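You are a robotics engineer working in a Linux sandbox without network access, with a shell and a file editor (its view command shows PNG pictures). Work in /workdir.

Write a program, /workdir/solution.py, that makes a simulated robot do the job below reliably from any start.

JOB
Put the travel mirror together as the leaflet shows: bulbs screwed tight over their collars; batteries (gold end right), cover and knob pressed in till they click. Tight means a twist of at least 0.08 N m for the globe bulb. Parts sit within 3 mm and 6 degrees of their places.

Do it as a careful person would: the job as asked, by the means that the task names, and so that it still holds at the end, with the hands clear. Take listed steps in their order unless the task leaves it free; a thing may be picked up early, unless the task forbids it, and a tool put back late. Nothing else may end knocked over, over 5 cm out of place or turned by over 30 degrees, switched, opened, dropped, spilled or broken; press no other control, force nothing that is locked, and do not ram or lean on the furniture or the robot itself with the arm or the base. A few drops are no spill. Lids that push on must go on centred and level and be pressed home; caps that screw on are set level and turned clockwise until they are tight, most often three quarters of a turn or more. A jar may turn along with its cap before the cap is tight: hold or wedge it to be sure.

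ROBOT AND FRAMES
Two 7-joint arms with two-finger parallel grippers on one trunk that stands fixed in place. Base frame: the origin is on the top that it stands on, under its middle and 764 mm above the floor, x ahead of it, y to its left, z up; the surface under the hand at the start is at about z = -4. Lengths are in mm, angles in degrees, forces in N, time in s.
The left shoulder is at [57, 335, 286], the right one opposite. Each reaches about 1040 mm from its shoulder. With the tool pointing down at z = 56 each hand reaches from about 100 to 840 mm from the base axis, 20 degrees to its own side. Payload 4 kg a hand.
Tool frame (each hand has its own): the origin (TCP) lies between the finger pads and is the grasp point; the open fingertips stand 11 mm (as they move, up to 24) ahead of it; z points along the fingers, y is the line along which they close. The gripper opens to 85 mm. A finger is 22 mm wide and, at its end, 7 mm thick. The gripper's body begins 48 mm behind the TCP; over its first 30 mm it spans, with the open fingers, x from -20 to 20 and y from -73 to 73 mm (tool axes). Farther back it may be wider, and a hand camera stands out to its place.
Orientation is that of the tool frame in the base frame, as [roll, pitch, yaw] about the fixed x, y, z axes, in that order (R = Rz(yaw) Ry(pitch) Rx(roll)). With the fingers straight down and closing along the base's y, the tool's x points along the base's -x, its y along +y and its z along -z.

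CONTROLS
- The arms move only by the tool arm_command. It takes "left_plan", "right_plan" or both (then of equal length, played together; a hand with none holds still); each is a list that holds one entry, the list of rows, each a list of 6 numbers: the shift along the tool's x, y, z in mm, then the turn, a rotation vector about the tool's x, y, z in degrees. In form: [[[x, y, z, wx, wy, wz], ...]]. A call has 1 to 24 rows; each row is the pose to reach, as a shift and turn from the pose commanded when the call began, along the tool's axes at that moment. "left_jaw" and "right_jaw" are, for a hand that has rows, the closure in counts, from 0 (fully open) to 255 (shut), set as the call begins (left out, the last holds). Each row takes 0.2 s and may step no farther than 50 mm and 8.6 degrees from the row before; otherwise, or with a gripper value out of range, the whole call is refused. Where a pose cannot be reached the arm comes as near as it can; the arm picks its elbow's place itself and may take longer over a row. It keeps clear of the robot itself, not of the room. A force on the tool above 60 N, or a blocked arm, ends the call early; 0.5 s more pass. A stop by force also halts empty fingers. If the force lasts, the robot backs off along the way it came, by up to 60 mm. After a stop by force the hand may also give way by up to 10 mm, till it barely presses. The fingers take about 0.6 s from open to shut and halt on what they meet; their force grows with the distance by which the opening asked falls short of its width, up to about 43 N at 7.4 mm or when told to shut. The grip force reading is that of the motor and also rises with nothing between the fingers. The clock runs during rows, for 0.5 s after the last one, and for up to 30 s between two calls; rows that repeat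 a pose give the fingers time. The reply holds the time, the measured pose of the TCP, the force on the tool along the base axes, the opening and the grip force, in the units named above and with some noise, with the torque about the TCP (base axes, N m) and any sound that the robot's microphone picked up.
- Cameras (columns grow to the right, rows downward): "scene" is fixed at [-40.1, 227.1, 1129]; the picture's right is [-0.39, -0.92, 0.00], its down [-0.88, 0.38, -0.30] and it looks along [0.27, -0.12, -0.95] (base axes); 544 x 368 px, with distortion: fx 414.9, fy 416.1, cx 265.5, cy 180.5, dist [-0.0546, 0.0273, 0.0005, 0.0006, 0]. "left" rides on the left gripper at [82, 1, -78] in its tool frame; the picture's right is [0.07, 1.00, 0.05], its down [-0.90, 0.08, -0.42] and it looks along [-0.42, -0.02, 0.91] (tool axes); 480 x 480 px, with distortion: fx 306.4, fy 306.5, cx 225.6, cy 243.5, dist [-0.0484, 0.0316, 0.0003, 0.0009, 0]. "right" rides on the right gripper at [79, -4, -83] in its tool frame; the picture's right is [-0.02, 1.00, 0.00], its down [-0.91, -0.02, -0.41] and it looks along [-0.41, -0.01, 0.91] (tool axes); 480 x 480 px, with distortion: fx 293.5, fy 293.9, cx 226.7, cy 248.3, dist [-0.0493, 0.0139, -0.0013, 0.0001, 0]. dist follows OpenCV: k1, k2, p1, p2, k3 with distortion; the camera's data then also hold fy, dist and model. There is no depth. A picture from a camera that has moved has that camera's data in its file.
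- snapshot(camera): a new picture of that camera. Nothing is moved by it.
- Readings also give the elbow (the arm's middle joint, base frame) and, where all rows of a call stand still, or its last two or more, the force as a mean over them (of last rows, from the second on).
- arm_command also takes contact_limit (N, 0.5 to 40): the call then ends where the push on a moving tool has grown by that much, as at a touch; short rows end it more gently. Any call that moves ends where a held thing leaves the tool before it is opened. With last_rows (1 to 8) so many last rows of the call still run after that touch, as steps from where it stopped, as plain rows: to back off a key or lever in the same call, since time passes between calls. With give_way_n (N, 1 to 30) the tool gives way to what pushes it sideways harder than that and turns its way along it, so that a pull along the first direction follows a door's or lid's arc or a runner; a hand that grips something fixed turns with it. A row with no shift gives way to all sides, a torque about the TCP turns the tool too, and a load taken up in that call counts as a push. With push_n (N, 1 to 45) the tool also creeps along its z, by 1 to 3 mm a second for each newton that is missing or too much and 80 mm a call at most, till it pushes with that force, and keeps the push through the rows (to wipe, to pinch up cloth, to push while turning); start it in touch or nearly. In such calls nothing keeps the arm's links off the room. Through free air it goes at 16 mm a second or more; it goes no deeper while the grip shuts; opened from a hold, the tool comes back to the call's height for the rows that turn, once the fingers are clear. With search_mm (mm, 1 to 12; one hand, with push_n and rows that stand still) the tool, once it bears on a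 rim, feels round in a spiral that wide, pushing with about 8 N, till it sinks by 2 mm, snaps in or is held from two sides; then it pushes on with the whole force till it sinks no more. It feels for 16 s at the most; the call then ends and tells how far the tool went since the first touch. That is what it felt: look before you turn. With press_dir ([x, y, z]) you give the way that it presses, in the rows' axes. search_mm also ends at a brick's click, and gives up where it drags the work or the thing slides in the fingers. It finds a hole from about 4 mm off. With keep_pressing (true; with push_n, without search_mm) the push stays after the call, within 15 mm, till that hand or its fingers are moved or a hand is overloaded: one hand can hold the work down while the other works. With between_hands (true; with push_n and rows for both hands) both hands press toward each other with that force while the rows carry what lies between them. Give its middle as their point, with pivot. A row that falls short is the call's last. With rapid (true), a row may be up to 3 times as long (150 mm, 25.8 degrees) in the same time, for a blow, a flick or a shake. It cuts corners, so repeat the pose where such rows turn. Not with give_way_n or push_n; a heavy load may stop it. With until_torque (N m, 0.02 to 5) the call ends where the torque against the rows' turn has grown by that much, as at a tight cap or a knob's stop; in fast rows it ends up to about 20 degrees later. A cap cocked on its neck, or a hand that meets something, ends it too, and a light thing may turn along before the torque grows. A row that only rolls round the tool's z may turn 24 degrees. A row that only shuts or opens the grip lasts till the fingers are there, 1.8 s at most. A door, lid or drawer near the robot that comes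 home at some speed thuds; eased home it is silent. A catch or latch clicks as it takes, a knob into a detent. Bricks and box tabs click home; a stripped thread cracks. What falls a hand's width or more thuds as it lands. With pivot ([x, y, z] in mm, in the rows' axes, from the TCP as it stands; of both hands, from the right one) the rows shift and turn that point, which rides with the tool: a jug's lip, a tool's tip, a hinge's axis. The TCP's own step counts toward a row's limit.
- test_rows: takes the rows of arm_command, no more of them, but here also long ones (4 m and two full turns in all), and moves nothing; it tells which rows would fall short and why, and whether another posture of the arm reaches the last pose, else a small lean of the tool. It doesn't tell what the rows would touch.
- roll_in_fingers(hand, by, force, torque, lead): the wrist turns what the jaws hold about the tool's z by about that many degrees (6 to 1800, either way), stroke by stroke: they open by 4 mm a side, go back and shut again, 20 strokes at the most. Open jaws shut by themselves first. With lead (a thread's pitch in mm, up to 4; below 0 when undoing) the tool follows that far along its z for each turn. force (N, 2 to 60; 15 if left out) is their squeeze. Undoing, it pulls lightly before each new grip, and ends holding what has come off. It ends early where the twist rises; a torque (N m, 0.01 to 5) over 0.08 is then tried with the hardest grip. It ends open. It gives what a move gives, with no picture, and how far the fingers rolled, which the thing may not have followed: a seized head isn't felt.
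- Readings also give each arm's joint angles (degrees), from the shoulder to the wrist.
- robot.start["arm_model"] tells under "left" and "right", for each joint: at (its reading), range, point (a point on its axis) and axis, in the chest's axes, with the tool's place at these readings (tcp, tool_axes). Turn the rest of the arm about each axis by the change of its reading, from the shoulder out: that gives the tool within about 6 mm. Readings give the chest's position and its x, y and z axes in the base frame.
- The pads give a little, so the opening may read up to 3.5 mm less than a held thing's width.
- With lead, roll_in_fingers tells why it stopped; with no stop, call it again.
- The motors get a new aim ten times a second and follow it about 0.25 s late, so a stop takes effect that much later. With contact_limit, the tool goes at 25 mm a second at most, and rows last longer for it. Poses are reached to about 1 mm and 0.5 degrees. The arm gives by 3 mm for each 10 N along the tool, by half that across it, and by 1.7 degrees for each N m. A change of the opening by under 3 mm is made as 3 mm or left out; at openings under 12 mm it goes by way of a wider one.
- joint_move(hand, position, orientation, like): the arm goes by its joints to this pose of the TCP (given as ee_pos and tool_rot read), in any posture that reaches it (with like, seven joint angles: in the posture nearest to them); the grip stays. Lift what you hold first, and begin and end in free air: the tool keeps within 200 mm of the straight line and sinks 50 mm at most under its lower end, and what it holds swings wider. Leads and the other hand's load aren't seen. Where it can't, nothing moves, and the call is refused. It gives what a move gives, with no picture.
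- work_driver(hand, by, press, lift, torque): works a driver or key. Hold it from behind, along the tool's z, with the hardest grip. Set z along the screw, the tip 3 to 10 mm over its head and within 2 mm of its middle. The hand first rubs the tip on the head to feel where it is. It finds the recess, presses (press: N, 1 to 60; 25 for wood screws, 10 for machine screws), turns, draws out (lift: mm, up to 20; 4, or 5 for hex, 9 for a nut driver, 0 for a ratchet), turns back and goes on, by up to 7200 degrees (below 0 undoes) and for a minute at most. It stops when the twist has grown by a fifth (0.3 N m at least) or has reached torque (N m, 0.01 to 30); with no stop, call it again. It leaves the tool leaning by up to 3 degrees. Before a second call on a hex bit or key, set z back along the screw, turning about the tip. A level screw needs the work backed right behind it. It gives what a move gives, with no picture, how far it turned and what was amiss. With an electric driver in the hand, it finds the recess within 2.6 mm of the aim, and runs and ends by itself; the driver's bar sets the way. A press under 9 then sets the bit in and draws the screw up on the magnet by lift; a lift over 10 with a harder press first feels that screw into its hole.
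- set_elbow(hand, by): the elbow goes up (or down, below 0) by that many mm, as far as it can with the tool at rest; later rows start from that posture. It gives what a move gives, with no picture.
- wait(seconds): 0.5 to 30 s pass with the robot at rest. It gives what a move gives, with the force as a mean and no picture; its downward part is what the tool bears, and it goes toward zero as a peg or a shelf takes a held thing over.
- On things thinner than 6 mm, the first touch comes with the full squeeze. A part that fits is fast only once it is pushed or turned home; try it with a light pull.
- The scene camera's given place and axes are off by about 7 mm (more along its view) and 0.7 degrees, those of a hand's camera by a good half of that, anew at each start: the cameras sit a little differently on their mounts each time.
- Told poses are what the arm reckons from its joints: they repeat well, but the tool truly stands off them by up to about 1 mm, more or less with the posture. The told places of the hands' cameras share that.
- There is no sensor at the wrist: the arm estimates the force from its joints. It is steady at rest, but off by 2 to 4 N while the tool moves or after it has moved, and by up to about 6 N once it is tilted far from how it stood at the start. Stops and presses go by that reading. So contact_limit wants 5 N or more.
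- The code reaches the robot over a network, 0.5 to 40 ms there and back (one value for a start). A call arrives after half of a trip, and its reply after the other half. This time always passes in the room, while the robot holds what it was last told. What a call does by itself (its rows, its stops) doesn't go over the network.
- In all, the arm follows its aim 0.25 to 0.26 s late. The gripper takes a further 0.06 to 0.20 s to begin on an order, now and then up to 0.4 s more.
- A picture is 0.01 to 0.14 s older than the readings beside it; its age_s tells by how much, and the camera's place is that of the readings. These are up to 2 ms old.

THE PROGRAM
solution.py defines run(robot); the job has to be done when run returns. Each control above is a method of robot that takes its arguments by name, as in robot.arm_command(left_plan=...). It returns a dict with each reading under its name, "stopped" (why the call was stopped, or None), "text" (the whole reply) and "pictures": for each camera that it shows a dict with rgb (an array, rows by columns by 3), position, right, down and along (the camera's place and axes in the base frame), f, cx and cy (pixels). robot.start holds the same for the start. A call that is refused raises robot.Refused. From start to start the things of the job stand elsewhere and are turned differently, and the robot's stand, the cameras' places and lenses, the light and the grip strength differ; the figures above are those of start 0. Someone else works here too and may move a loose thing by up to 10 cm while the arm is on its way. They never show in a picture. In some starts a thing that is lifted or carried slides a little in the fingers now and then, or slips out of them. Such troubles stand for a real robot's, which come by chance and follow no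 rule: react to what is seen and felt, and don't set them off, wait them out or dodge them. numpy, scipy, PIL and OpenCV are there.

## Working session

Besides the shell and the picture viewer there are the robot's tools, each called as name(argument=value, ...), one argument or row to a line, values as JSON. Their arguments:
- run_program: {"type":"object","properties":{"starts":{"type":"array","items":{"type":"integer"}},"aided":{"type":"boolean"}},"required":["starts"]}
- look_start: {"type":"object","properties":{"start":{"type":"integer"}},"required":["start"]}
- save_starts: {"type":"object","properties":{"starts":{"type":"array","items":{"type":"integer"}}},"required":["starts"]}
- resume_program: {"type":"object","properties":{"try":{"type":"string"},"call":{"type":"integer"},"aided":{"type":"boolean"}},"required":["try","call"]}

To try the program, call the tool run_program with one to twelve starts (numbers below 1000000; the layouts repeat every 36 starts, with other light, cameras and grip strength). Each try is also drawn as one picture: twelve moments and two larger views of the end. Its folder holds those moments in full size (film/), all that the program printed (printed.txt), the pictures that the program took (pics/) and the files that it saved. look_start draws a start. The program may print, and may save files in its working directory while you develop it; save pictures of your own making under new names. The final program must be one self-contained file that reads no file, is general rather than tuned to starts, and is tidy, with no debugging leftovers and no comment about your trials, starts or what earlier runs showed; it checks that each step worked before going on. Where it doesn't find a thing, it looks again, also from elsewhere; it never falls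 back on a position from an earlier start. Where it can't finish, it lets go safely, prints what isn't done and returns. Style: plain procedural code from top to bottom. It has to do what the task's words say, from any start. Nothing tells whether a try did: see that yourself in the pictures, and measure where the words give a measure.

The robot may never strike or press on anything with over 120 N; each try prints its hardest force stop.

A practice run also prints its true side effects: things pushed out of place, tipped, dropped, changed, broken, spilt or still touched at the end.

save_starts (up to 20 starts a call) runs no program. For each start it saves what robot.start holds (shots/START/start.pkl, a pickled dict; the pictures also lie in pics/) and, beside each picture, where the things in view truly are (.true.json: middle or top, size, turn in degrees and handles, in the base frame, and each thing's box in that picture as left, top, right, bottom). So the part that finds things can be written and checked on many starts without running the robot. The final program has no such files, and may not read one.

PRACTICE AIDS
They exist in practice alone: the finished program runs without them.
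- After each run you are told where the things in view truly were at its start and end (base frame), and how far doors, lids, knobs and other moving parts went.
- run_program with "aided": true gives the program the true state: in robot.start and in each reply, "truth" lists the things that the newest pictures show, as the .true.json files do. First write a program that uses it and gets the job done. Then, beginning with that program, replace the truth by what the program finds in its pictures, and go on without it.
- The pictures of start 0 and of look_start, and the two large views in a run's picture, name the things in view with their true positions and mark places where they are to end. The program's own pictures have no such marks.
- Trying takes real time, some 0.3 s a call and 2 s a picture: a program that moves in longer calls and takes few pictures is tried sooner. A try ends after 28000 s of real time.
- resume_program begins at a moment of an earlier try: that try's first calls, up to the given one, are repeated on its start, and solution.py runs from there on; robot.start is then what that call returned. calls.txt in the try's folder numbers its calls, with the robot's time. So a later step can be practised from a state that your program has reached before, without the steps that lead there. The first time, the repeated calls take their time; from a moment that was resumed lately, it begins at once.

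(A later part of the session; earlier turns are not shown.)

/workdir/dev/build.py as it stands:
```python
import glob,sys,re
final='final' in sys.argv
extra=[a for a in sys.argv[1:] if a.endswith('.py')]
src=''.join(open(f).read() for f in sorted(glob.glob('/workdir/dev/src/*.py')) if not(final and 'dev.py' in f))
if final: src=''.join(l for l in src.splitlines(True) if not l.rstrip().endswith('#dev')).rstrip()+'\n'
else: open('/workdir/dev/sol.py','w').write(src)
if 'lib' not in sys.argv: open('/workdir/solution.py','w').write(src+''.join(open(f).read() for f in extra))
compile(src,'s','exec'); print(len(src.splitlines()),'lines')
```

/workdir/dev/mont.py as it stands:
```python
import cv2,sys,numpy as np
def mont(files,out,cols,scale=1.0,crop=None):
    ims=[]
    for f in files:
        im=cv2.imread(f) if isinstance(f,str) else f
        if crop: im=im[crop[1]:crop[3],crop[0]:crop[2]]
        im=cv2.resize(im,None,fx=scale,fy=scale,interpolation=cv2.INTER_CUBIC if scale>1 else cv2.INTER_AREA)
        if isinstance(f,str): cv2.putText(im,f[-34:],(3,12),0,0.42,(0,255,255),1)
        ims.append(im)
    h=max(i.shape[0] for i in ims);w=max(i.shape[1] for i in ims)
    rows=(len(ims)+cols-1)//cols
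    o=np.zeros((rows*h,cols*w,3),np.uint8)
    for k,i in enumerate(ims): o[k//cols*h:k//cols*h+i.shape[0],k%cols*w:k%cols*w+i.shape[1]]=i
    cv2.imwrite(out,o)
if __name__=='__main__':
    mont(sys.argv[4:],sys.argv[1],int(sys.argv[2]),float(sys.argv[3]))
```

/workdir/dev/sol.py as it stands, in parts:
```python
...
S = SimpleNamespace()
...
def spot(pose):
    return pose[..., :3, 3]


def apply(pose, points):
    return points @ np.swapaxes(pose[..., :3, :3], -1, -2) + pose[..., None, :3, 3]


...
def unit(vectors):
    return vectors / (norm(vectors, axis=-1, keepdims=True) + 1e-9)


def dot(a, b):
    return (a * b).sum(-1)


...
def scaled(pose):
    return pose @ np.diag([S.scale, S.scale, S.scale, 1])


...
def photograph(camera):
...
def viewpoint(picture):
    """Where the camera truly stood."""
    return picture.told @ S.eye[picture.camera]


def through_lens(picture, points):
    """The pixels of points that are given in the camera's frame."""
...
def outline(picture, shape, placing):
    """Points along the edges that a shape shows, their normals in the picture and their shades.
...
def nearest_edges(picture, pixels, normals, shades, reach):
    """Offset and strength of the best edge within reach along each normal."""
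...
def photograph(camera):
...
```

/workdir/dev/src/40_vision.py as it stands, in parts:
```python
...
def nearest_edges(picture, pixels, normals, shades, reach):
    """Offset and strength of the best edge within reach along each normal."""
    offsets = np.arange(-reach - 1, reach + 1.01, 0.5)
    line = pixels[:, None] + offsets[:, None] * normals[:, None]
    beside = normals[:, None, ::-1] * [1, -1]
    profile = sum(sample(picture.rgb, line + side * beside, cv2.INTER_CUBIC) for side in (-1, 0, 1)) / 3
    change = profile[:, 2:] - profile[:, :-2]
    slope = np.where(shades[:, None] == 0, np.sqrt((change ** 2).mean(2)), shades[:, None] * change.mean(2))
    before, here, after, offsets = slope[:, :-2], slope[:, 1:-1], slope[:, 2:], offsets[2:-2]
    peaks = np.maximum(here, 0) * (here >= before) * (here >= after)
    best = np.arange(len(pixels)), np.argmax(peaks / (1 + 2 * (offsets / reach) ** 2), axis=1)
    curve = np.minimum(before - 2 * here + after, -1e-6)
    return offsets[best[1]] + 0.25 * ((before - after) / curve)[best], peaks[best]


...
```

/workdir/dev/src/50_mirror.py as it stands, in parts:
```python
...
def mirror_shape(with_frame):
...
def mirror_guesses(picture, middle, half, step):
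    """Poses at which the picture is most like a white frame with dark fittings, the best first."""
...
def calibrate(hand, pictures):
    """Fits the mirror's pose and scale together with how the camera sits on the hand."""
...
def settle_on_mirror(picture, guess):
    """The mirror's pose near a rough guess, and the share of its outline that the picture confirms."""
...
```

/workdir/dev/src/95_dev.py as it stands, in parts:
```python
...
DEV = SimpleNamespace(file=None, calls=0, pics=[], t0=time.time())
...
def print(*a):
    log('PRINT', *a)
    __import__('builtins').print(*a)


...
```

run_program(
  starts=[1,6,9,10,18,25],
  aided=true,
)

```text
start 1: the program crashed; ended at 55 s after 27 calls; force stops 0; side effects: none; picture: runs/012_start1/film.png
truly, at the start (base frame, mm): travel mirror middle [283.0, -34.0, 23.0], turned -91.0 degrees; chrome collar middle [31.0, -229.0, 4.0], turned -27.0 degrees; chrome collar middle [241.0, -304.0, 12.0], turned -91.0 degrees; chrome collar middle [240.0, -367.0, 12.0], turned -91.0 degrees; chrome collar middle [180.0, -240.0, 12.0], turned -91.0 degrees; chrome collar middle [176.0, -435.0, 10.0], turned 177.0 degrees; chrome collar middle [-6.0, -380.0, 4.0], turned 90.0 degrees; globe bulb middle [362.0, 333.0, 24.0], turned 91.0 degrees; globe bulb middle [262.0, 332.0, 24.0], turned -124.0 degrees; globe bulb middle [457.0, 249.0, 24.0], turned -51.0 degrees; globe bulb middle [469.0, 178.0, 14.0], turned -19.0 degrees; globe bulb middle [260.0, 193.0, 34.0], turned -91.0 degrees; globe bulb middle [325.0, 140.0, 24.0], turned -164.0 degrees; battery middle [321.0, -242.0, 12.0], turned -1.0 degrees; battery middle [344.0, -477.0, 3.0], turned -11.0 degrees; battery middle [319.0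, -335.0, 12.0], turned 179.0 degrees
truly, at the end (base frame, mm): travel mirror middle [283.0, -34.0, 23.0], turned -91.0 degrees; chrome collar middle [31.0, -229.0, 4.0], turned -27.0 degrees; chrome collar middle [241.0, -304.0, 12.0], turned -91.0 degrees; chrome collar middle [240.0, -367.0, 12.0], turned -91.0 degrees; chrome collar middle [180.0, -240.0, 12.0], turned -91.0 degrees; chrome collar middle [176.0, -435.0, 10.0], turned 177.0 degrees; chrome collar middle [-6.0, -380.0, 4.0], turned 90.0 degrees; globe bulb middle [362.0, 333.0, 24.0], turned 91.0 degrees; globe bulb middle [262.0, 332.0, 24.0], turned -124.0 degrees; globe bulb middle [457.0, 249.0, 24.0], turned -51.0 degrees; globe bulb middle [469.0, 178.0, 14.0], turned -19.0 degrees; globe bulb middle [260.0, 193.0, 34.0], turned -91.0 degrees; globe bulb middle [325.0, 140.0, 24.0], turned -164.0 degrees; battery middle [321.0, -242.0, 12.0], turned -1.0 degrees; battery middle [344.0, -477.0, 3.0], turned -11.0 degrees; battery middle [319.0, -335.0, 12.0], turned 179.0 degrees
Traceback (most recent call last):
  File "solution.py", line 807, in run
    overview = find_mirror()
  File "solution.py", line 763, in find_mirror
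    raise RuntimeError("the mirror was not found")
RuntimeError: the mirror was not found

start 6: the program crashed; ended at 48 s after 25 calls; force stops 0; side effects: none; picture: runs/012_start6/film.png
truly, at the start (base frame, mm): travel mirror middle [306.0, 41.0, 18.0], turned -93.0 degrees; chrome collar middle [258.0, -168.0, 7.0], turned -93.0 degrees; chrome collar middle [254.0, -232.0, 7.0], turned -93.0 degrees; chrome collar middle [251.0, -296.0, 7.0], turned -93.0 degrees; chrome collar middle [197.0, -367.0, 4.0], turned 102.0 degrees; chrome collar middle [190.0, -229.0, 7.0], turned -93.0 degrees; chrome collar middle [77.0, -239.0, -1.0], turned 71.0 degrees; globe bulb middle [495.0, 225.0, 21.0], turned -18.0 degrees; globe bulb middle [631.0, 311.0, 7.0], turned -69.0 degrees; globe bulb middle [403.0, 203.0, 17.0], turned -91.0 degrees; globe bulb middle [479.0, 418.0, 19.0], turned 57.0 degrees; globe bulb middle [331.0, 214.0, 18.0], turned -107.0 degrees; globe bulb middle [395.0, 390.0, 18.0], turned 77.0 degrees; battery middle [337.0, -172.0, 6.0], turned -3.0 degrees; battery middle [335.0, -219.0, 6.0], turned 177.0 degrees; battery middle [379.0, -401.0, -2.0], turned -127.0 degrees
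truly, at the end (base frame, mm): travel mirror middle [306.0, 41.0, 18.0], turned -93.0 degrees; chrome collar middle [258.0, -168.0, 7.0], turned -93.0 degrees; chrome collar middle [254.0, -232.0, 7.0], turned -93.0 degrees; chrome collar middle [251.0, -296.0, 7.0], turned -93.0 degrees; chrome collar middle [197.0, -367.0, 4.0], turned 102.0 degrees; chrome collar middle [190.0, -229.0, 7.0], turned -93.0 degrees; chrome collar middle [77.0, -239.0, -1.0], turned 71.0 degrees; globe bulb middle [495.0, 225.0, 21.0], turned -18.0 degrees; globe bulb middle [403.0, 203.0, 17.0], turned -91.0 degrees; globe bulb middle [479.0, 418.0, 19.0], turned 57.0 degrees; globe bulb middle [331.0, 214.0, 18.0], turned -107.0 degrees; globe bulb middle [395.0, 390.0, 18.0], turned 77.0 degrees; battery middle [337.0, -172.0, 6.0], turned -3.0 degrees; battery middle [335.0, -219.0, 6.0], turned 177.0 degrees; battery middle [379.0, -401.0, -2.0], turned -127.0 degrees; battery middle [330.0, -312.0, 6.0], turned -3.0 degrees
Traceback (most recent call last):
  File "solution.py", line 807, in run
    overview = find_mirror()
  File "solution.py", line 763, in find_mirror
    raise RuntimeError("the mirror was not found")
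RuntimeError: the mirror was not found

start 9: the program crashed; ended at 33 s after 21 calls; force stops 0; side effects: none; picture: runs/012_start9/film.png
truly, at the start (base frame, mm): travel mirror middle [374.0, -325.0, 25.0], turned -81.0 degrees; chrome collar middle [144.0, -501.0, 5.0], turned -177.0 degrees; chrome collar middle [381.0, -618.0, 14.0], turned -81.0 degrees; chrome collar middle [159.0, -671.0, 5.0], turned -159.0 degrees; chrome collar middle [382.0, -723.0, 14.0], turned -41.0 degrees; chrome collar middle [315.0, -628.0, 14.0], turned -81.0 degrees; chrome collar middle [327.0, -738.0, 14.0], turned 127.0 degrees; globe bulb middle [439.0, 58.0, 23.0], turned 16.0 degrees; globe bulb middle [497.0, -25.0, 26.0], turned 158.0 degrees; globe bulb middle [495.0, -107.0, 26.0], turned 166.0 degrees; globe bulb middle [348.0, 63.0, 25.0], turned -171.0 degrees; globe bulb middle [306.0, -91.0, 37.0], turned -85.0 degrees; globe bulb middle [304.0, 5.0, 52.0], turned 65.0 degrees; battery middle [453.0, -539.0, 13.0], turned 9.0 degrees; battery middle [461.0, -586.0, 13.0], turned -171.0 degrees; battery middle [469.0, -635.0, 13.0], turned -171.0 degrees
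truly, at the end (base frame, mm): travel mirror middle [374.0, -325.0, 25.0], turned -81.0 degrees; chrome collar middle [144.0, -501.0, 5.0], turned -177.0 degrees; chrome collar middle [381.0, -618.0, 14.0], turned -81.0 degrees; chrome collar middle [159.0, -671.0, 5.0], turned -159.0 degrees; chrome collar middle [382.0, -723.0, 14.0], turned -41.0 degrees; chrome collar middle [315.0, -628.0, 14.0], turned -81.0 degrees; chrome collar middle [327.0, -738.0, 14.0], turned 127.0 degrees; globe bulb middle [439.0, 58.0, 23.0], turned 16.0 degrees; globe bulb middle [497.0, -25.0, 26.0], turned 158.0 degrees; globe bulb middle [495.0, -107.0, 26.0], turned 166.0 degrees; globe bulb middle [348.0, 63.0, 25.0], turned -171.0 degrees; globe bulb middle [306.0, -91.0, 37.0], turned -85.0 degrees; globe bulb middle [304.0, 5.0, 52.0], turned 65.0 degrees; battery middle [453.0, -539.0, 13.0], turned 9.0 degrees; battery middle [461.0, -586.0, 13.0], turned -171.0 degrees; battery middle [469.0, -635.0, 13.0], turned -171.0 degrees
Traceback (most recent call last):
  File "solution.py", line 807, in run
    overview = find_mirror()
  File "solution.py", line 763, in find_mirror
    raise RuntimeError("the mirror was not found")
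RuntimeError: the mirror was not found

start 10: the program crashed; ended at 43 s after 24 calls; force stops 0; side effects: none; picture: runs/012_start10/film.png
truly, at the start (base frame, mm): travel mirror middle [294.0, 143.0, 20.0], turned -90.0 degrees; chrome collar middle [253.0, -79.0, 9.0], turned -90.0 degrees; chrome collar middle [253.0, -147.0, 9.0], turned -90.0 degrees; chrome collar middle [47.0, -225.0, 0.0], turned 76.0 degrees; chrome collar middle [274.0, -296.0, 5.0], turned -36.0 degrees; chrome collar middle [185.0, -146.0, 9.0], turned -90.0 degrees; chrome collar middle [185.0, -214.0, 9.0], turned -90.0 degrees; globe bulb middle [285.0, 515.0, 21.0], turned -50.0 degrees; globe bulb middle [415.0, 460.0, 31.0], turned -90.0 degrees; globe bulb middle [469.0, 382.0, 21.0], turned 135.0 degrees; globe bulb middle [341.0, 460.0, 31.0], turned -90.0 degrees; globe bulb middle [374.0, 547.0, 21.0], turned 51.0 degrees; globe bulb middle [427.0, 519.0, 17.0], turned 131.0 degrees; battery middle [338.0, -79.0, 8.0], turned 0.0 degrees; battery middle [337.0, -129.0, 8.0], turned 180.0 degrees; battery middle [366.0, -289.0, 6.0], turned -81.0 degrees
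truly, at the end (base frame, mm): travel mirror middle [294.0, 143.0, 20.0], turned -90.0 degrees; chrome collar middle [253.0, -79.0, 9.0], turned -90.0 degrees; chrome collar middle [253.0, -147.0, 9.0], turned -90.0 degrees; chrome collar middle [47.0, -225.0, 0.0], turned 76.0 degrees; chrome collar middle [274.0, -296.0, 5.0], turned -36.0 degrees; chrome collar middle [185.0, -146.0, 9.0], turned -90.0 degrees; chrome collar middle [185.0, -214.0, 9.0], turned -90.0 degrees; globe bulb middle [285.0, 515.0, 21.0], turned -50.0 degrees; globe bulb middle [415.0, 460.0, 31.0], turned -90.0 degrees; globe bulb middle [469.0, 382.0, 21.0], turned 135.0 degrees; globe bulb middle [341.0, 460.0, 31.0], turned -90.0 degrees; globe bulb middle [374.0, 547.0, 21.0], turned 51.0 degrees; globe bulb middle [427.0, 519.0, 17.0], turned 131.0 degrees; battery middle [338.0, -79.0, 8.0], turned 0.0 degrees; battery middle [337.0, -129.0, 8.0], turned 180.0 degrees; battery middle [366.0, -289.0, 6.0], turned -81.0 degrees
Traceback (most recent call last):
  File "solution.py", line 807, in run
    overview = find_mirror()
  File "solution.py", line 763, in find_mirror
    raise RuntimeError("the mirror was not found")
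RuntimeError: the mirror was not found

start 18: the program crashed; ended at 56 s after 28 calls; force stops 0; side effects: none; picture: runs/012_start18/film.png
truly, at the start (base frame, mm): travel mirror middle [331.0, 210.0, 26.0], turned -104.0 degrees; chrome collar middle [242.0, 13.0, 16.0], turned -104.0 degrees; chrome collar middle [226.0, -50.0, 16.0], turned -104.0 degrees; chrome collar middle [159.0, -157.0, 16.0], turned 44.0 degrees; chrome collar middle [7.0, 88.0, 7.0], turned 163.0 degrees; chrome collar middle [164.0, -34.0, 16.0], turned -104.0 degrees; chrome collar middle [148.0, -97.0, 16.0], turned -104.0 degrees; globe bulb middle [517.0, 327.0, 24.0], turned -110.0 degrees; globe bulb middle [555.0, 429.0, 28.0], turned -82.0 degrees; globe bulb middle [469.0, 543.0, 27.0], turned -50.0 degrees; globe bulb middle [389.0, 556.0, 29.0], turned 55.0 degrees; globe bulb middle [372.0, 393.0, 29.0], turned -152.0 degrees; globe bulb middle [555.0, 551.0, 27.0], turned 27.0 degrees; battery middle [320.0, -7.0, 15.0], turned -14.0 degrees; battery middle [308.0, -52.0, 15.0], turned 166.0 degrees; battery middle [256.0, -239.0, 6.0], turned -144.0 degrees
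truly, at the end (base frame, mm): travel mirror middle [331.0, 210.0, 26.0], turned -104.0 degrees; chrome collar middle [226.0, -50.0, 16.0], turned -104.0 degrees; chrome collar middle [159.0, -157.0, 16.0], turned 44.0 degrees; chrome collar middle [7.0, 88.0, 7.0], turned 163.0 degrees; chrome collar middle [164.0, -34.0, 16.0], turned -104.0 degrees; chrome collar middle [148.0, -97.0, 16.0], turned -104.0 degrees; globe bulb middle [517.0, 327.0, 24.0], turned -110.0 degrees; globe bulb middle [555.0, 429.0, 28.0], turned -82.0 degrees; globe bulb middle [469.0, 543.0, 27.0], turned -50.0 degrees; globe bulb middle [389.0, 556.0, 29.0], turned 55.0 degrees; globe bulb middle [372.0, 393.0, 29.0], turned -152.0 degrees; globe bulb middle [555.0, 551.0, 27.0], turned 27.0 degrees; battery cover middle [301.0, 516.0, 17.0], turned -104.0 degrees; dimmer knob middle [394.0, -61.0, 16.0], turned -104.0 degrees; mobile phone middle [759.0, -277.0, 5.0], turned -23.0 degrees; belt tip with its eyelet middle [866.0, -141.0, 2.0], turned -105.0 degrees
truly, parts that move: laptop lid turns from 0 (shut) to 125 (open) degrees: 110.1 at the start, 110.1 to 110.1 on the way, 110.1 at the end
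Traceback (most recent call last):
  File "solution.py", line 807, in run
    overview = find_mirror()
  File "solution.py", line 763, in find_mirror
    raise RuntimeError("the mirror was not found")
RuntimeError: the mirror was not found

start 25: the program crashed; ended at 54 s after 25 calls; force stops 0; side effects: none; picture: runs/012_start25/film.png
truly, at the start (base frame, mm): travel mirror middle [439.0, -1.0, 22.0], turned 129.0 degrees; chrome collar middle [493.0, 268.0, 2.0], turned -86.0 degrees; chrome collar middle [289.0, 244.0, 11.0], turned 129.0 degrees; chrome collar middle [247.0, 296.0, 11.0], turned 129.0 degrees; chrome collar middle [177.0, 365.0, 2.0], turned -4.0 degrees; chrome collar middle [403.0, 378.0, 2.0], turned 45.0 degrees; chrome collar middle [377.0, 449.0, 2.0], turned 33.0 degrees; globe bulb middle [500.0, -259.0, 34.0], turned 80.0 degrees; globe bulb middle [488.0, -331.0, 22.0], turned 165.0 degrees; globe bulb middle [663.0, -298.0, 19.0], turned 34.0 degrees; globe bulb middle [714.0, -302.0, 23.0], turned -110.0 degrees; globe bulb middle [613.0, -166.0, 34.0], turned -62.0 degrees; globe bulb middle [544.0, -388.0, 23.0], turned 147.0 degrees; battery middle [267.0, 140.0, 10.0], turned -141.0 degrees; battery middle [237.0, 178.0, 10.0], turned 39.0 degrees; battery middle [206.0, 215.0, 10.0], turned 39.0 degrees
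truly, at the end (base frame, mm): travel mirror middle [439.0, -1.0, 22.0], turned 129.0 degrees; chrome collar middle [493.0, 268.0, 2.0], turned -86.0 degrees; chrome collar middle [289.0, 244.0, 11.0], turned 129.0 degrees; chrome collar middle [247.0, 296.0, 11.0], turned 129.0 degrees; chrome collar middle [177.0, 365.0, 2.0], turned -4.0 degrees; chrome collar middle [403.0, 378.0, 2.0], turned 45.0 degrees; chrome collar middle [377.0, 449.0, 2.0], turned 33.0 degrees; globe bulb middle [500.0, -259.0, 34.0], turned 80.0 degrees; globe bulb middle [488.0, -331.0, 22.0], turned 165.0 degrees; globe bulb middle [663.0, -298.0, 19.0], turned 34.0 degrees; globe bulb middle [714.0, -302.0, 23.0], turned -110.0 degrees; globe bulb middle [613.0, -166.0, 34.0], turned -62.0 degrees; globe bulb middle [544.0, -388.0, 23.0], turned 147.0 degrees; battery middle [267.0, 140.0, 10.0], turned -141.0 degrees; battery middle [237.0, 178.0, 10.0], turned 39.0 degrees; battery middle [206.0, 215.0, 10.0], turned 39.0 degrees
Traceback (most recent call last):
  File "solution.py", line 807, in run
    overview = find_mirror()
  File "solution.py", line 763, in find_mirror
    raise RuntimeError("the mirror was not found")
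RuntimeError: the mirror was not found
```

```bash
cd /workdir && cut -c1-250 runs/012_start1/log.txt; ls runs/012_start1/pics | grep png | tr '\n' ' '; grep -h settle runs/012*/log.txt; cat > dev/off.py <<'E'
import sys,glob,json,os; sys.path.insert(0,'/workdir/dev')
import sol
from sol import *
from mont import mont
from builtins import print
def records(d):
    out={};f=open(f'/workdir/runs/{d}/rec.pkl','rb')
    while True:
        try: r=pickle.load(f)
        except Exception: return out
        out[r[0]]=r
def pic(d,rec,restore=True):
    n,cam,state,truth=rec
    keep=dict(vars(S))
    b=f'/workdir/runs/{d}/pics/{n:03d}_{cam}'
    shot=json.load(open(b+'.json'));shot['rgb']=cv2.imread(b+'.png')[...,::-1].copy()
    vars(S).update(copy.deepcopy(state));S.robot=SimpleNamespace(snapshot=lambda camera:{'pictures':{cam:shot}})
    if not hasattr(S,'unknown'): S.unknown=[]
    p=photograph(cam);p.raw=shot['rgb'];p.truth=truth;p.number=n
    if not restore: vars(S).update(keep)
    return p
def draw(p,items,c=None,half=None,sc=1,mask=False):
    im=np.ascontiguousarray(p.raw[...,::-1])
    if mask: im[p.clear==0,0]=200
    if c is None: c=np.array(im.shape[1::-1])/2;half=c
    half=np.ones(2)*half
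    im=cv2.warpAffine(im,np.array([[sc,0,sc*(half[0]-c[0])],[0,sc,sc*(half[1]-c[1])]],float),(int(2*half[0]*sc),int(2*half[1]*sc)),flags=cv2.INTER_CUBIC)
    for it in items:
        shape,pose=it[:2];pl=inv(viewpoint(p))@scaled(pose)
        for q in through_lens(p,apply(pl,outline(p,shape,pl)[0])):
            u,v=np.round((q-c+half)*sc).astype(int)
            if 0<=u<im.shape[1] and 0<=v<im.shape[0]: im[v:v+1+(sc>1.5),u:u+1+(sc>1.5)]=it[2] if len(it)>2 else (0,255,0)
    return im
E
```

```text
#2 t5 arm r plan=24 p [294.7, -628.1, 354.3] F [ 1 0 -2] Tz -0.07 op 85.2/0 j [ 79 -14 120 89 12 84 40]
#3 t8 arm r plan=11 p [129.8, -723.9, 345.2] F [0 1 0] Tz 0.01 op 85.2/0 j [ 67 -14 141 87 9 82 -6]
#5 t14 arm l plan=24 p [350.4, 615.2, 345.2] F [ 0 0 -1] Tz 0.03 op 85.2/0 j [-38 13 8 84 -2 83 53]
#6 t17 arm l plan=12 p [129.3, 723.4, 345.2] F [ 0 -1 -1] Tz 0.03 op 85.2/0 j [-56 13 32 87 -7 83 8]
#7 snapshot scene
#9 t24 arm l plan=24,jaw=0 p [259.6, 9.5, 345.6] F [1 0 0] Tz -0.14 op 85.2/0 j [ 20 -4 -32 106 -7 58 10]
#10 t26 arm l plan=1,jaw=0 p [259.7, 10.4, 340.1] F [1 0 0] Tz 0.01 op 85.2/0 j [ 20 -4 -32 107 -7 57 11]
#11 snapshot left
settle [-2.13 -5.29 42.35 -0.69 -0.26] [0.25]
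#13 t30 arm l plan=10,jaw=0 p [287.8, 253.1, 340.2] F [ 0 -1 1] Tz 0.02 op 85.2/0 j [ 2 -24 -3 121 -12 66 29]
#14 snapshot left
settle [-21.42 2.1 37.89 -1.38 1.28] [0.35]
#16 t34 arm l plan=14,jaw=0 p [656.4, 502.8, 312.3] F [ 1 0 -1] Tz 0.03 op 85.2/0 j [-10 21 7 89 -3 36 21]
#17 snapshot left
settle [ -3.04 -11.74 -29.45 -2.08 -0.49] [0.07]
#19 t41 arm l plan=24,jaw=0 p [55.6, 153.2, 340.4] F [ 0 -1 1] Tz -0.10 op 85.2/0 j [ 29 -31 -11 123 -25 86 83]
#20 t42 arm l plan=1,jaw=0 p [56.0, 152.4, 340.3] F [-1 -2 1] Tz -0.09 op 85.2/0 j [ 29 -31 -12 123 -25 86 83]
#21 snapshot left
settle [ 11.59 -10.5 1.37 -0.66 0.18] [0.24]
#22 test left hand would fall short: row 17, 18 (row 17: joint 6, 7 at its end (1 is at the shoulder); short by 4.0 mm and 43.0 degrees; another posture of the arm reaches the last pose)
#23 test left hand would fall short: row 13, 14, 15, 16 (row 13: joint 6, 7 at its end (1 is at the shoulder); short by 32.0 mm and 2.0 degrees; another posture of the arm reaches the last pose)
#24 t44 arm l plan=1,jaw=0 p [56.1, 152.4, 340.2] F [-1 -2 1] Tz -0.08 op 85.2/0 j [ 29 -31 -12 123 -25 86 83]
#25 t55 joi l posi=[-223.5, 352.3, 340.0],like=[-154.2, -7.6, -0.0, 110.8, 20.2, 74.9, -90.3],orie=[178.8, -19.7, -120.2] p [-223.7, 352.3, 340.2] F [1 0 1] Tz -0.22 op 85.2/0 j [-150 -8 4 111 21 75 -91]
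#26 t55 arm l plan=1 p [-223.6, 352.3, 340.1] F [2 0 1] Tz -0.22 op 85.2/0 j [-150 -8 4 111 21 75 -91]
#27 snapshot left
settle [10.92 12.41 27.58 -1.29 -0.09] [0.12]
000_left.png 000_right.png 000_scene.png 009_scene.png 014_left.png 018_left.png 021_left.png 027_left.png 034_left.png settle [-2.13 -5.29 42.35 -0.69 -0.26] [0.25]
settle [-21.42 2.1 37.89 -1.38 1.28] [0.35]
settle [ -3.04 -11.74 -29.45 -2.08 -0.49] [0.07]
settle [ 11.59 -10.5 1.37 -0.66 0.18] [0.24]
settle [10.92 12.41 27.58 -1.29 -0.09] [0.12]
settle [ -6.42 -10.32 15.32 -0.27 -0.31] [0.23]
settle [ -4.38 -8.64 -11.55 0.5 -0. ] [0.13]
settle [ 0.78 -2.89 -6.48 2.06 0.06] [0.05]
settle [-16.22 -35.74 27.64 -9.48 0.51] [0.14]
settle [ -2.17 -12.8 -5.35 0.87 0.09] [0.08]
settle [ 0.54 -13.01 16.15 -0.34 0.43] [0.23]
settle [ 3.43 11.67 40.07 -0.23 0.2 ] [0.19]
settle [-12.68 -10.37 -0.26 0.82 0.42] [0.43]
settle [1.13 6.98 1.18 2.5 0.03] [0.1]
settle [-1.91 13.47 21.58 -1.95 -0.08] [0.13]
settle [ -1.25 -10.94 10.71 0.23 -0.35] [0.25]
settle [ 6.9 -6.36 -25.13 -3.85 -0.59] [0.16]
settle [-20.09 1.34 47.57 0.47 1.44] [0.45]
settle [ 7.87 -19.78 17.01 1.15 0.16] [0.16]
settle [ -8.22 -15.27 6.18 -1.85 0.52] [0.28]
settle [ 1.28 -0.29 29.39 0.29 0.03] [0.2]
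settle [-17.76 2.79 37.18 -0.37 0.86] [0.37]
settle [-10.15 -13.17 -31.36 5.27 -0.41] [0.11]
settle [-7.87 6.07 16.72 2.5 0.4 ] [0.15]
settle [-3.81 -1.47 -0.29 -1.16 0.6 ] [0.13]
settle [-17.96 -7.49 11.73 1.17 -1.12] [0.19]
settle [-14.82 -8.07 13.86 0.13 0.71] [0.39]
settle [ 0.89 21.03 -45.2 0.34 -0.01] [0.17]
settle [-11.36 -19.55 -7.36 0.22 -0.38] [0.25]
settle [-10.27 4.84 -20.8 0.24 0.36] [0.28]
```

```bash
cd /workdir && head -12 runs/012_start1/calls.txt | cut -c1-100; python3 - <<'E'
import re
s=open('dev/off.py').read()
s=s.replace("""        out[r[0]]=r
""","""        if len(out)<len(files): out[r[0]]=(*r,files[len(out)][:-4])
""").replace("""'rb')
    while""","""'rb');files=sorted([x for x in glob.glob(f'/workdir/runs/{d}/pics/*.png') if '/000_' not in x],key=lambda x:int(os.path.basename(x).split('_')[0]))
    while""").replace("n,cam,state,truth=rec","n,cam,state,truth,b=rec").replace("    b=f'/workdir/runs/{d}/pics/{n:03d}_{cam}'\n","")
open('dev/off.py','w').write(s)
E
cat > dev/t9.py <<'E'
from off import *
ims=[]
for d in ('012_start1','012_start9'):
    R=records(d);r=list(R.values())[1];p=pic(d,r)
    g=mirror_guesses(p,spot(S.mirror),300,3)[0];m,sh=settle_on_mirror(p,g)
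    ims.append(draw(p,[(mirror_shape(True),g,(0,0,255)),(mirror_shape(True),m)],mask=True,sc=1.2))
mont(ims,'v/a.png',2)
E
python3 dev/t9.py
```

```text
1 0.1 s test_rows
2 5.4 s arm_command
3 8.1 s arm_command
4 8.1 s test_rows
5 14.2 s arm_command
6 17.1 s arm_command
7 17.1 s snapshot
8 18.8 s test_rows
9 24.2 s arm_command
10 25.7 s arm_command
11 25.7 s snapshot
12 27.1 s test_rows
```

View /workdir/v/a.png

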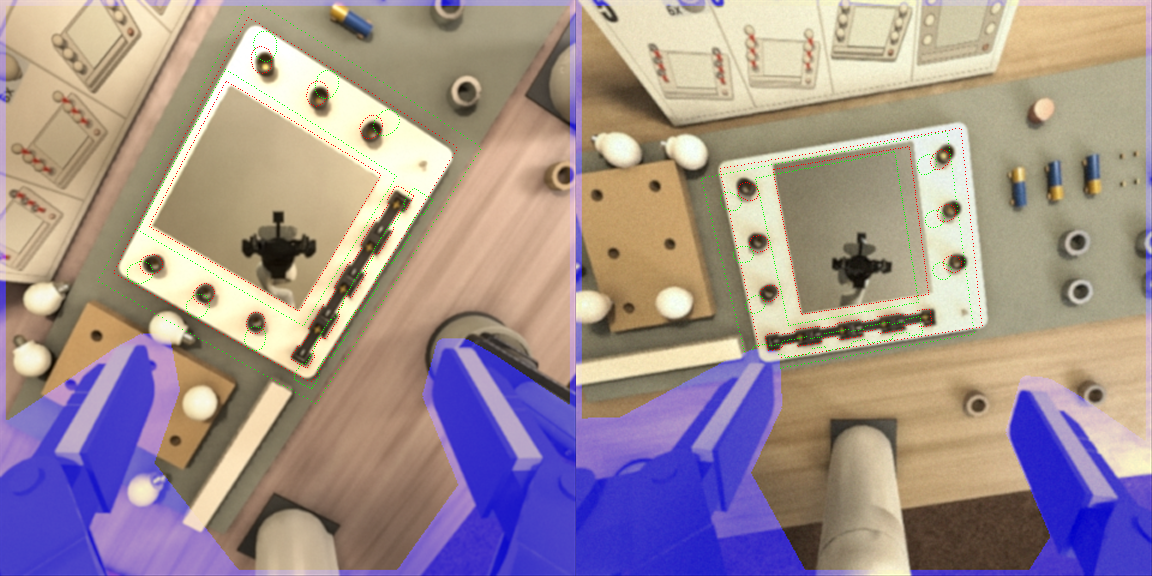

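```bash
cd /workdir && cat > dev/t9.py <<'E'
from off import *
d='012_start1'
R=records(d);r=list(R.values())[1];p=pic(d,r)
g=mirror_guesses(p,spot(S.mirror),300,3)[0]
for sh in (mirror_shape(True)[:1],mirror_shape(True)[-2:-1]):
    pl=inv(viewpoint(p))@scaled(g);P,n,s=outline(p,sh,pl);q=through_lens(p,apply(pl,P))
    print(dot(unit(q-q.mean(0)),n).mean(),[x[:20] for x in nearest_edges(p,q,n,s,9)])
E
python3 dev/t9.py
```

```text
0.9898299956082427 [array([ -3.46,  -2.86,  -2.85,  -2.71,  -2.89,  -3.39,  -4.77,  -9.89,  -6.71,  -7.52,  -8.89,  -8.55,  -8.76,  -9.41,   8.43, -12.78, -11.7 , -10.06,  -9.59,  -8.66]), array([ 7.43, 11.64, 19.91, 21.59, 23.25, 11.89,  2.49,  0.  ,  3.57,  2.81,  3.34,  8.81,  8.03,  0.  ,  0.3 ,  0.  ,  0.  ,  0.  ,  0.  ,  9.88])]
0.87907652934627 [array([-8.4 , -9.2 , -9.11, -9.21, -5.13, -4.49,  2.98,  3.08,  3.24,  2.77,  2.7 ,  2.88,  3.15,  2.68,  2.63,  2.9 ,  2.72,  2.39,  2.49,  2.59]), array([ 9.05, 38.91, 52.28, 51.21,  3.87,  3.38,  3.36,  2.63,  2.58,  2.94,  4.14,  2.9 ,  3.24,  3.14,  4.55,  3.7 ,  2.2 ,  3.24,  3.52,  3.51])]
```

```bash
cd /workdir && sed -i 's/np.sqrt((change \*\* 2).mean(2)), shades\[:, None\] \* change.mean(2))/np.sqrt((change ** 2).mean(2)), -shades[:, None] * change.mean(2))/; s/return offsets\[best\[1\]\] + 0.25 \* ((before - after) \/ curve)\[best\], peaks\[best\]/return offsets[best[1]] + np.clip((before - after) \/ curve, -1, 1)[best] \/ 4, peaks[best]/' dev/src/40_vision.py && python3 dev/build.py && cat > dev/t9.py <<'E'
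from off import *
for s in (1,6,9,10,18,25):
    d=f'012_start{s}'
    R=records(d);r=list(R.values())[1];p=pic(d,r)
    g=mirror_guesses(p,spot(S.mirror),300,3)[0];m,sh=settle_on_mirror(p,g)
    S.mirror=m; DEV.echo=1; ok=calibrate(p.camera,[p]);DEV.echo=0
    print(s,spot(m),sh,[t['centre'] for t in p.truth if 'mirror' in t['name']],len(p.truth))
E
python3 dev/t9.py
```

```text
877 lines
calibrate left [-0.37 -0.15 -0.04 -0.12 0.33 0.05 0.36 -2.51 -0.08 -0. -0. -0. -0. -0. 0.46] [0.99]
1 [290.11 -36.95  18.13] 0.980209545983702 [[283.0, -34.0, 23.0]] 16
calibrate left [-0.12 0.19 0.02 0.2 0.1 0.02 1.42 0.04 -0.08 -0.01 -0. -0. -0. -0. 0.28] [1.]
6 [301.92  40.87  13.02] 0.9873417721518988 [[306.0, 41.0, 18.0]] 16
calibrate right [-0.35 0.16 0.01 0.18 0.35 0.06 2.35 0.65 -0.09 0.02 -0. 0. -0. -0. 0.46] [0.99]
9 [ 370.62 -321.83   39.21] 0.9810366624525917 [[374.0, -325.0, 25.0]] 16
calibrate left [-0.28 -0.27 -0.02 -0.24 0.27 0.04 0.67 -2.3 0.11 0.02 -0. -0. -0. 0. 0.42] [0.99]
10 [298.6  146.22  39.49] 0.9803468208092485 [[294.0, 143.0, 20.0]] 16
calibrate left [-0.04 -0.16 0.01 -0.13 0.04 0.01 -0.05 -1. 0.19 0.01 0. -0. 0. 0. 0.29] [1.]
18 [326.62 209.9   26.61] 0.9818181818181818 [[331.0, 210.0, 26.0]] 16
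calibrate left [ 0.01 -0.02 0.01 -0.04 -0.01 -0. 0.15 0.01 0.06 -0. 0. -0. 0. 0. 0.31] [1.]
25 [447.68   1.52  34.66] 0.9838523644752019 [[439.0, -1.0, 22.0]] 16
```

run_program(
  starts=[25],
  aided=true,
)

```text
start 25: the program ran to its end; ended at 83 s after 56 calls; force stops 0; side effects: none; picture: runs/013_start25/film.png
truly, at the start (base frame, mm): travel mirror middle [439.0, -1.0, 22.0], turned 129.0 degrees; chrome collar middle [493.0, 268.0, 2.0], turned -86.0 degrees; chrome collar middle [289.0, 244.0, 11.0], turned 129.0 degrees; chrome collar middle [247.0, 296.0, 11.0], turned 129.0 degrees; chrome collar middle [177.0, 365.0, 2.0], turned -4.0 degrees; chrome collar middle [403.0, 378.0, 2.0], turned 45.0 degrees; chrome collar middle [377.0, 449.0, 2.0], turned 33.0 degrees; globe bulb middle [500.0, -259.0, 34.0], turned 80.0 degrees; globe bulb middle [488.0, -331.0, 22.0], turned 165.0 degrees; globe bulb middle [663.0, -298.0, 19.0], turned 34.0 degrees; globe bulb middle [714.0, -302.0, 23.0], turned -110.0 degrees; globe bulb middle [613.0, -166.0, 34.0], turned -62.0 degrees; globe bulb middle [544.0, -388.0, 23.0], turned 147.0 degrees; battery middle [267.0, 140.0, 10.0], turned -141.0 degrees; battery middle [237.0, 178.0, 10.0], turned 39.0 degrees; battery middle [206.0, 215.0, 10.0], turned 39.0 degrees
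truly, at the end (base frame, mm): travel mirror middle [439.0, -1.0, 22.0], turned 129.0 degrees; chrome collar middle [493.0, 268.0, 2.0], turned -86.0 degrees; chrome collar middle [289.0, 244.0, 11.0], turned 129.0 degrees; chrome collar middle [247.0, 296.0, 11.0], turned 129.0 degrees; chrome collar middle [177.0, 365.0, 2.0], turned -4.0 degrees; chrome collar middle [403.0, 378.0, 2.0], turned 45.0 degrees; chrome collar middle [377.0, 449.0, 2.0], turned 33.0 degrees; globe bulb middle [500.0, -259.0, 34.0], turned 80.0 degrees; globe bulb middle [488.0, -331.0, 22.0], turned 165.0 degrees; globe bulb middle [663.0, -298.0, 19.0], turned 34.0 degrees; globe bulb middle [714.0, -302.0, 23.0], turned -110.0 degrees; globe bulb middle [613.0, -166.0, 34.0], turned -62.0 degrees; globe bulb middle [544.0, -388.0, 23.0], turned 147.0 degrees; battery middle [267.0, 140.0, 10.0], turned -141.0 degrees; battery middle [237.0, 178.0, 10.0], turned 39.0 degrees; battery middle [206.0, 215.0, 10.0], turned 39.0 degrees
```

```bash
cd /workdir && grep -v "^#.*snapshot" runs/013_start25/log.txt | sed 's/ F \[.*op [0-9./]*//' | cut -c1-230
```

```text
#2 t5 arm r plan=24 p [333.4, -616.0, 344.5] j [-51 12 -6 86 1 82 52]
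#3 t8 arm r plan=12 p [129.5, -724.2, 344.9] j [-69 12 15 86 -3 83 4]
#5 t14 arm l plan=24 p [354.0, 615.3, 345.1] j [-36 13 10 84 -2 82 53]
#6 t17 arm l plan=12 p [128.5, 723.7, 345.4] j [-54 13 34 87 -7 83 8]
#9 t24 arm l plan=24,jaw=0 p [392.1, 32.1, 348.4] j [ 25 8 -22 93 9 64 -14]
settle [2.47 0.68 8.55 0.16 0.26] [0.98]
#12 t29 arm l plan=16,jaw=0 p [423.3, -31.7, 237.5] j [ 51 36 -5 72 19 81 -114]
#15 t34 arm l plan=24,jaw=0 p [484.4, 44.1, 237.9] j [ -5 44 -59 77 22 74 69]
#16 t35 arm l plan=2,jaw=0 p [488.1, 47.6, 237.1] j [ -8 45 -61 77 23 74 77]
#19 t39 arm l plan=14,jaw=0 p [415.2, 39.8, 237.6] j [ 15 17 -34 106 20 45 -22]
calibrate left [ 5.46 4.4 1.72 -0.15 0.16 -0.09 3.03 8.11 -1.51 0.14 -0. -0.03 0. -0.01 0. 0.03 0.01 0.03 -0.03 -0. 0.29] [1. 1. 1.]
#22 t41 arm l plan=8,jaw=0 p [647.2, 67.6, 256.1] j [ 8 40 -31 66 22 62 -1]
#25 t45 arm l plan=13,jaw=0 p [254.3, 66.4, 256.2] j [ -4 -6 -48 123 -13 45 28]
#28 t48 arm l plan=12,jaw=0 p [294.7, 409.3, 256.8] j [-33 -16 -3 132 -12 50 43]
#31 t50 arm l plan=9,jaw=0 p [489.0, 260.4, 256.2] j [-12 11 -19 108 -4 46 33]
#34 t55 arm l plan=19 p [128.4, 723.2, 345.1] j [-62 12 24 86 -5 82 6]
#36 t60 arm r plan=24,jaw=0 p [489.2, -102.6, 344.1] j [ 27 25 -17 71 22 88 -84]
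#37 t62 arm r plan=7,jaw=0 p [401.6, 37.5, 234.1] j [ 46 31 -20 83 29 72 -106]
#40 t68 arm r plan=22,jaw=0 p [470.5, -45.6, 234.6] j [-12 47 -71 83 30 71 60]
#43 t70 arm r plan=10,jaw=0 p [414.5, -40.6, 235.0] j [ -6 23 -55 106 22 45 -1]
calibrate right [ 3.28 -1.95 -1.37 0.4 0.14 0.05 -0.26 -0.84 -2.66 0.4 -0.01 0.01 -0.01 -0.01 0.01 0. 0.01 -0.02 0. 0. 0.37] [0.99 0.99 0.99]
#46 t74 arm r plan=12,jaw=0 p [712.1, -226.0, 232.1] j [-12 36 -29 85 19 32 -27]
#49 t76 arm r plan=8,jaw=0 p [540.3, -356.3, 254.8] j [-29 18 -33 101 16 47 -14]
#52 t78 arm r plan=8,jaw=0 p [379.6, -197.4, 255.0] j [-27 -2 -46 121 -5 43 10]
#55 t82 arm r plan=18,jaw=0 p [167.1, 187.2, 254.1] j [ 35 45 -68 79 29 71 48]
```

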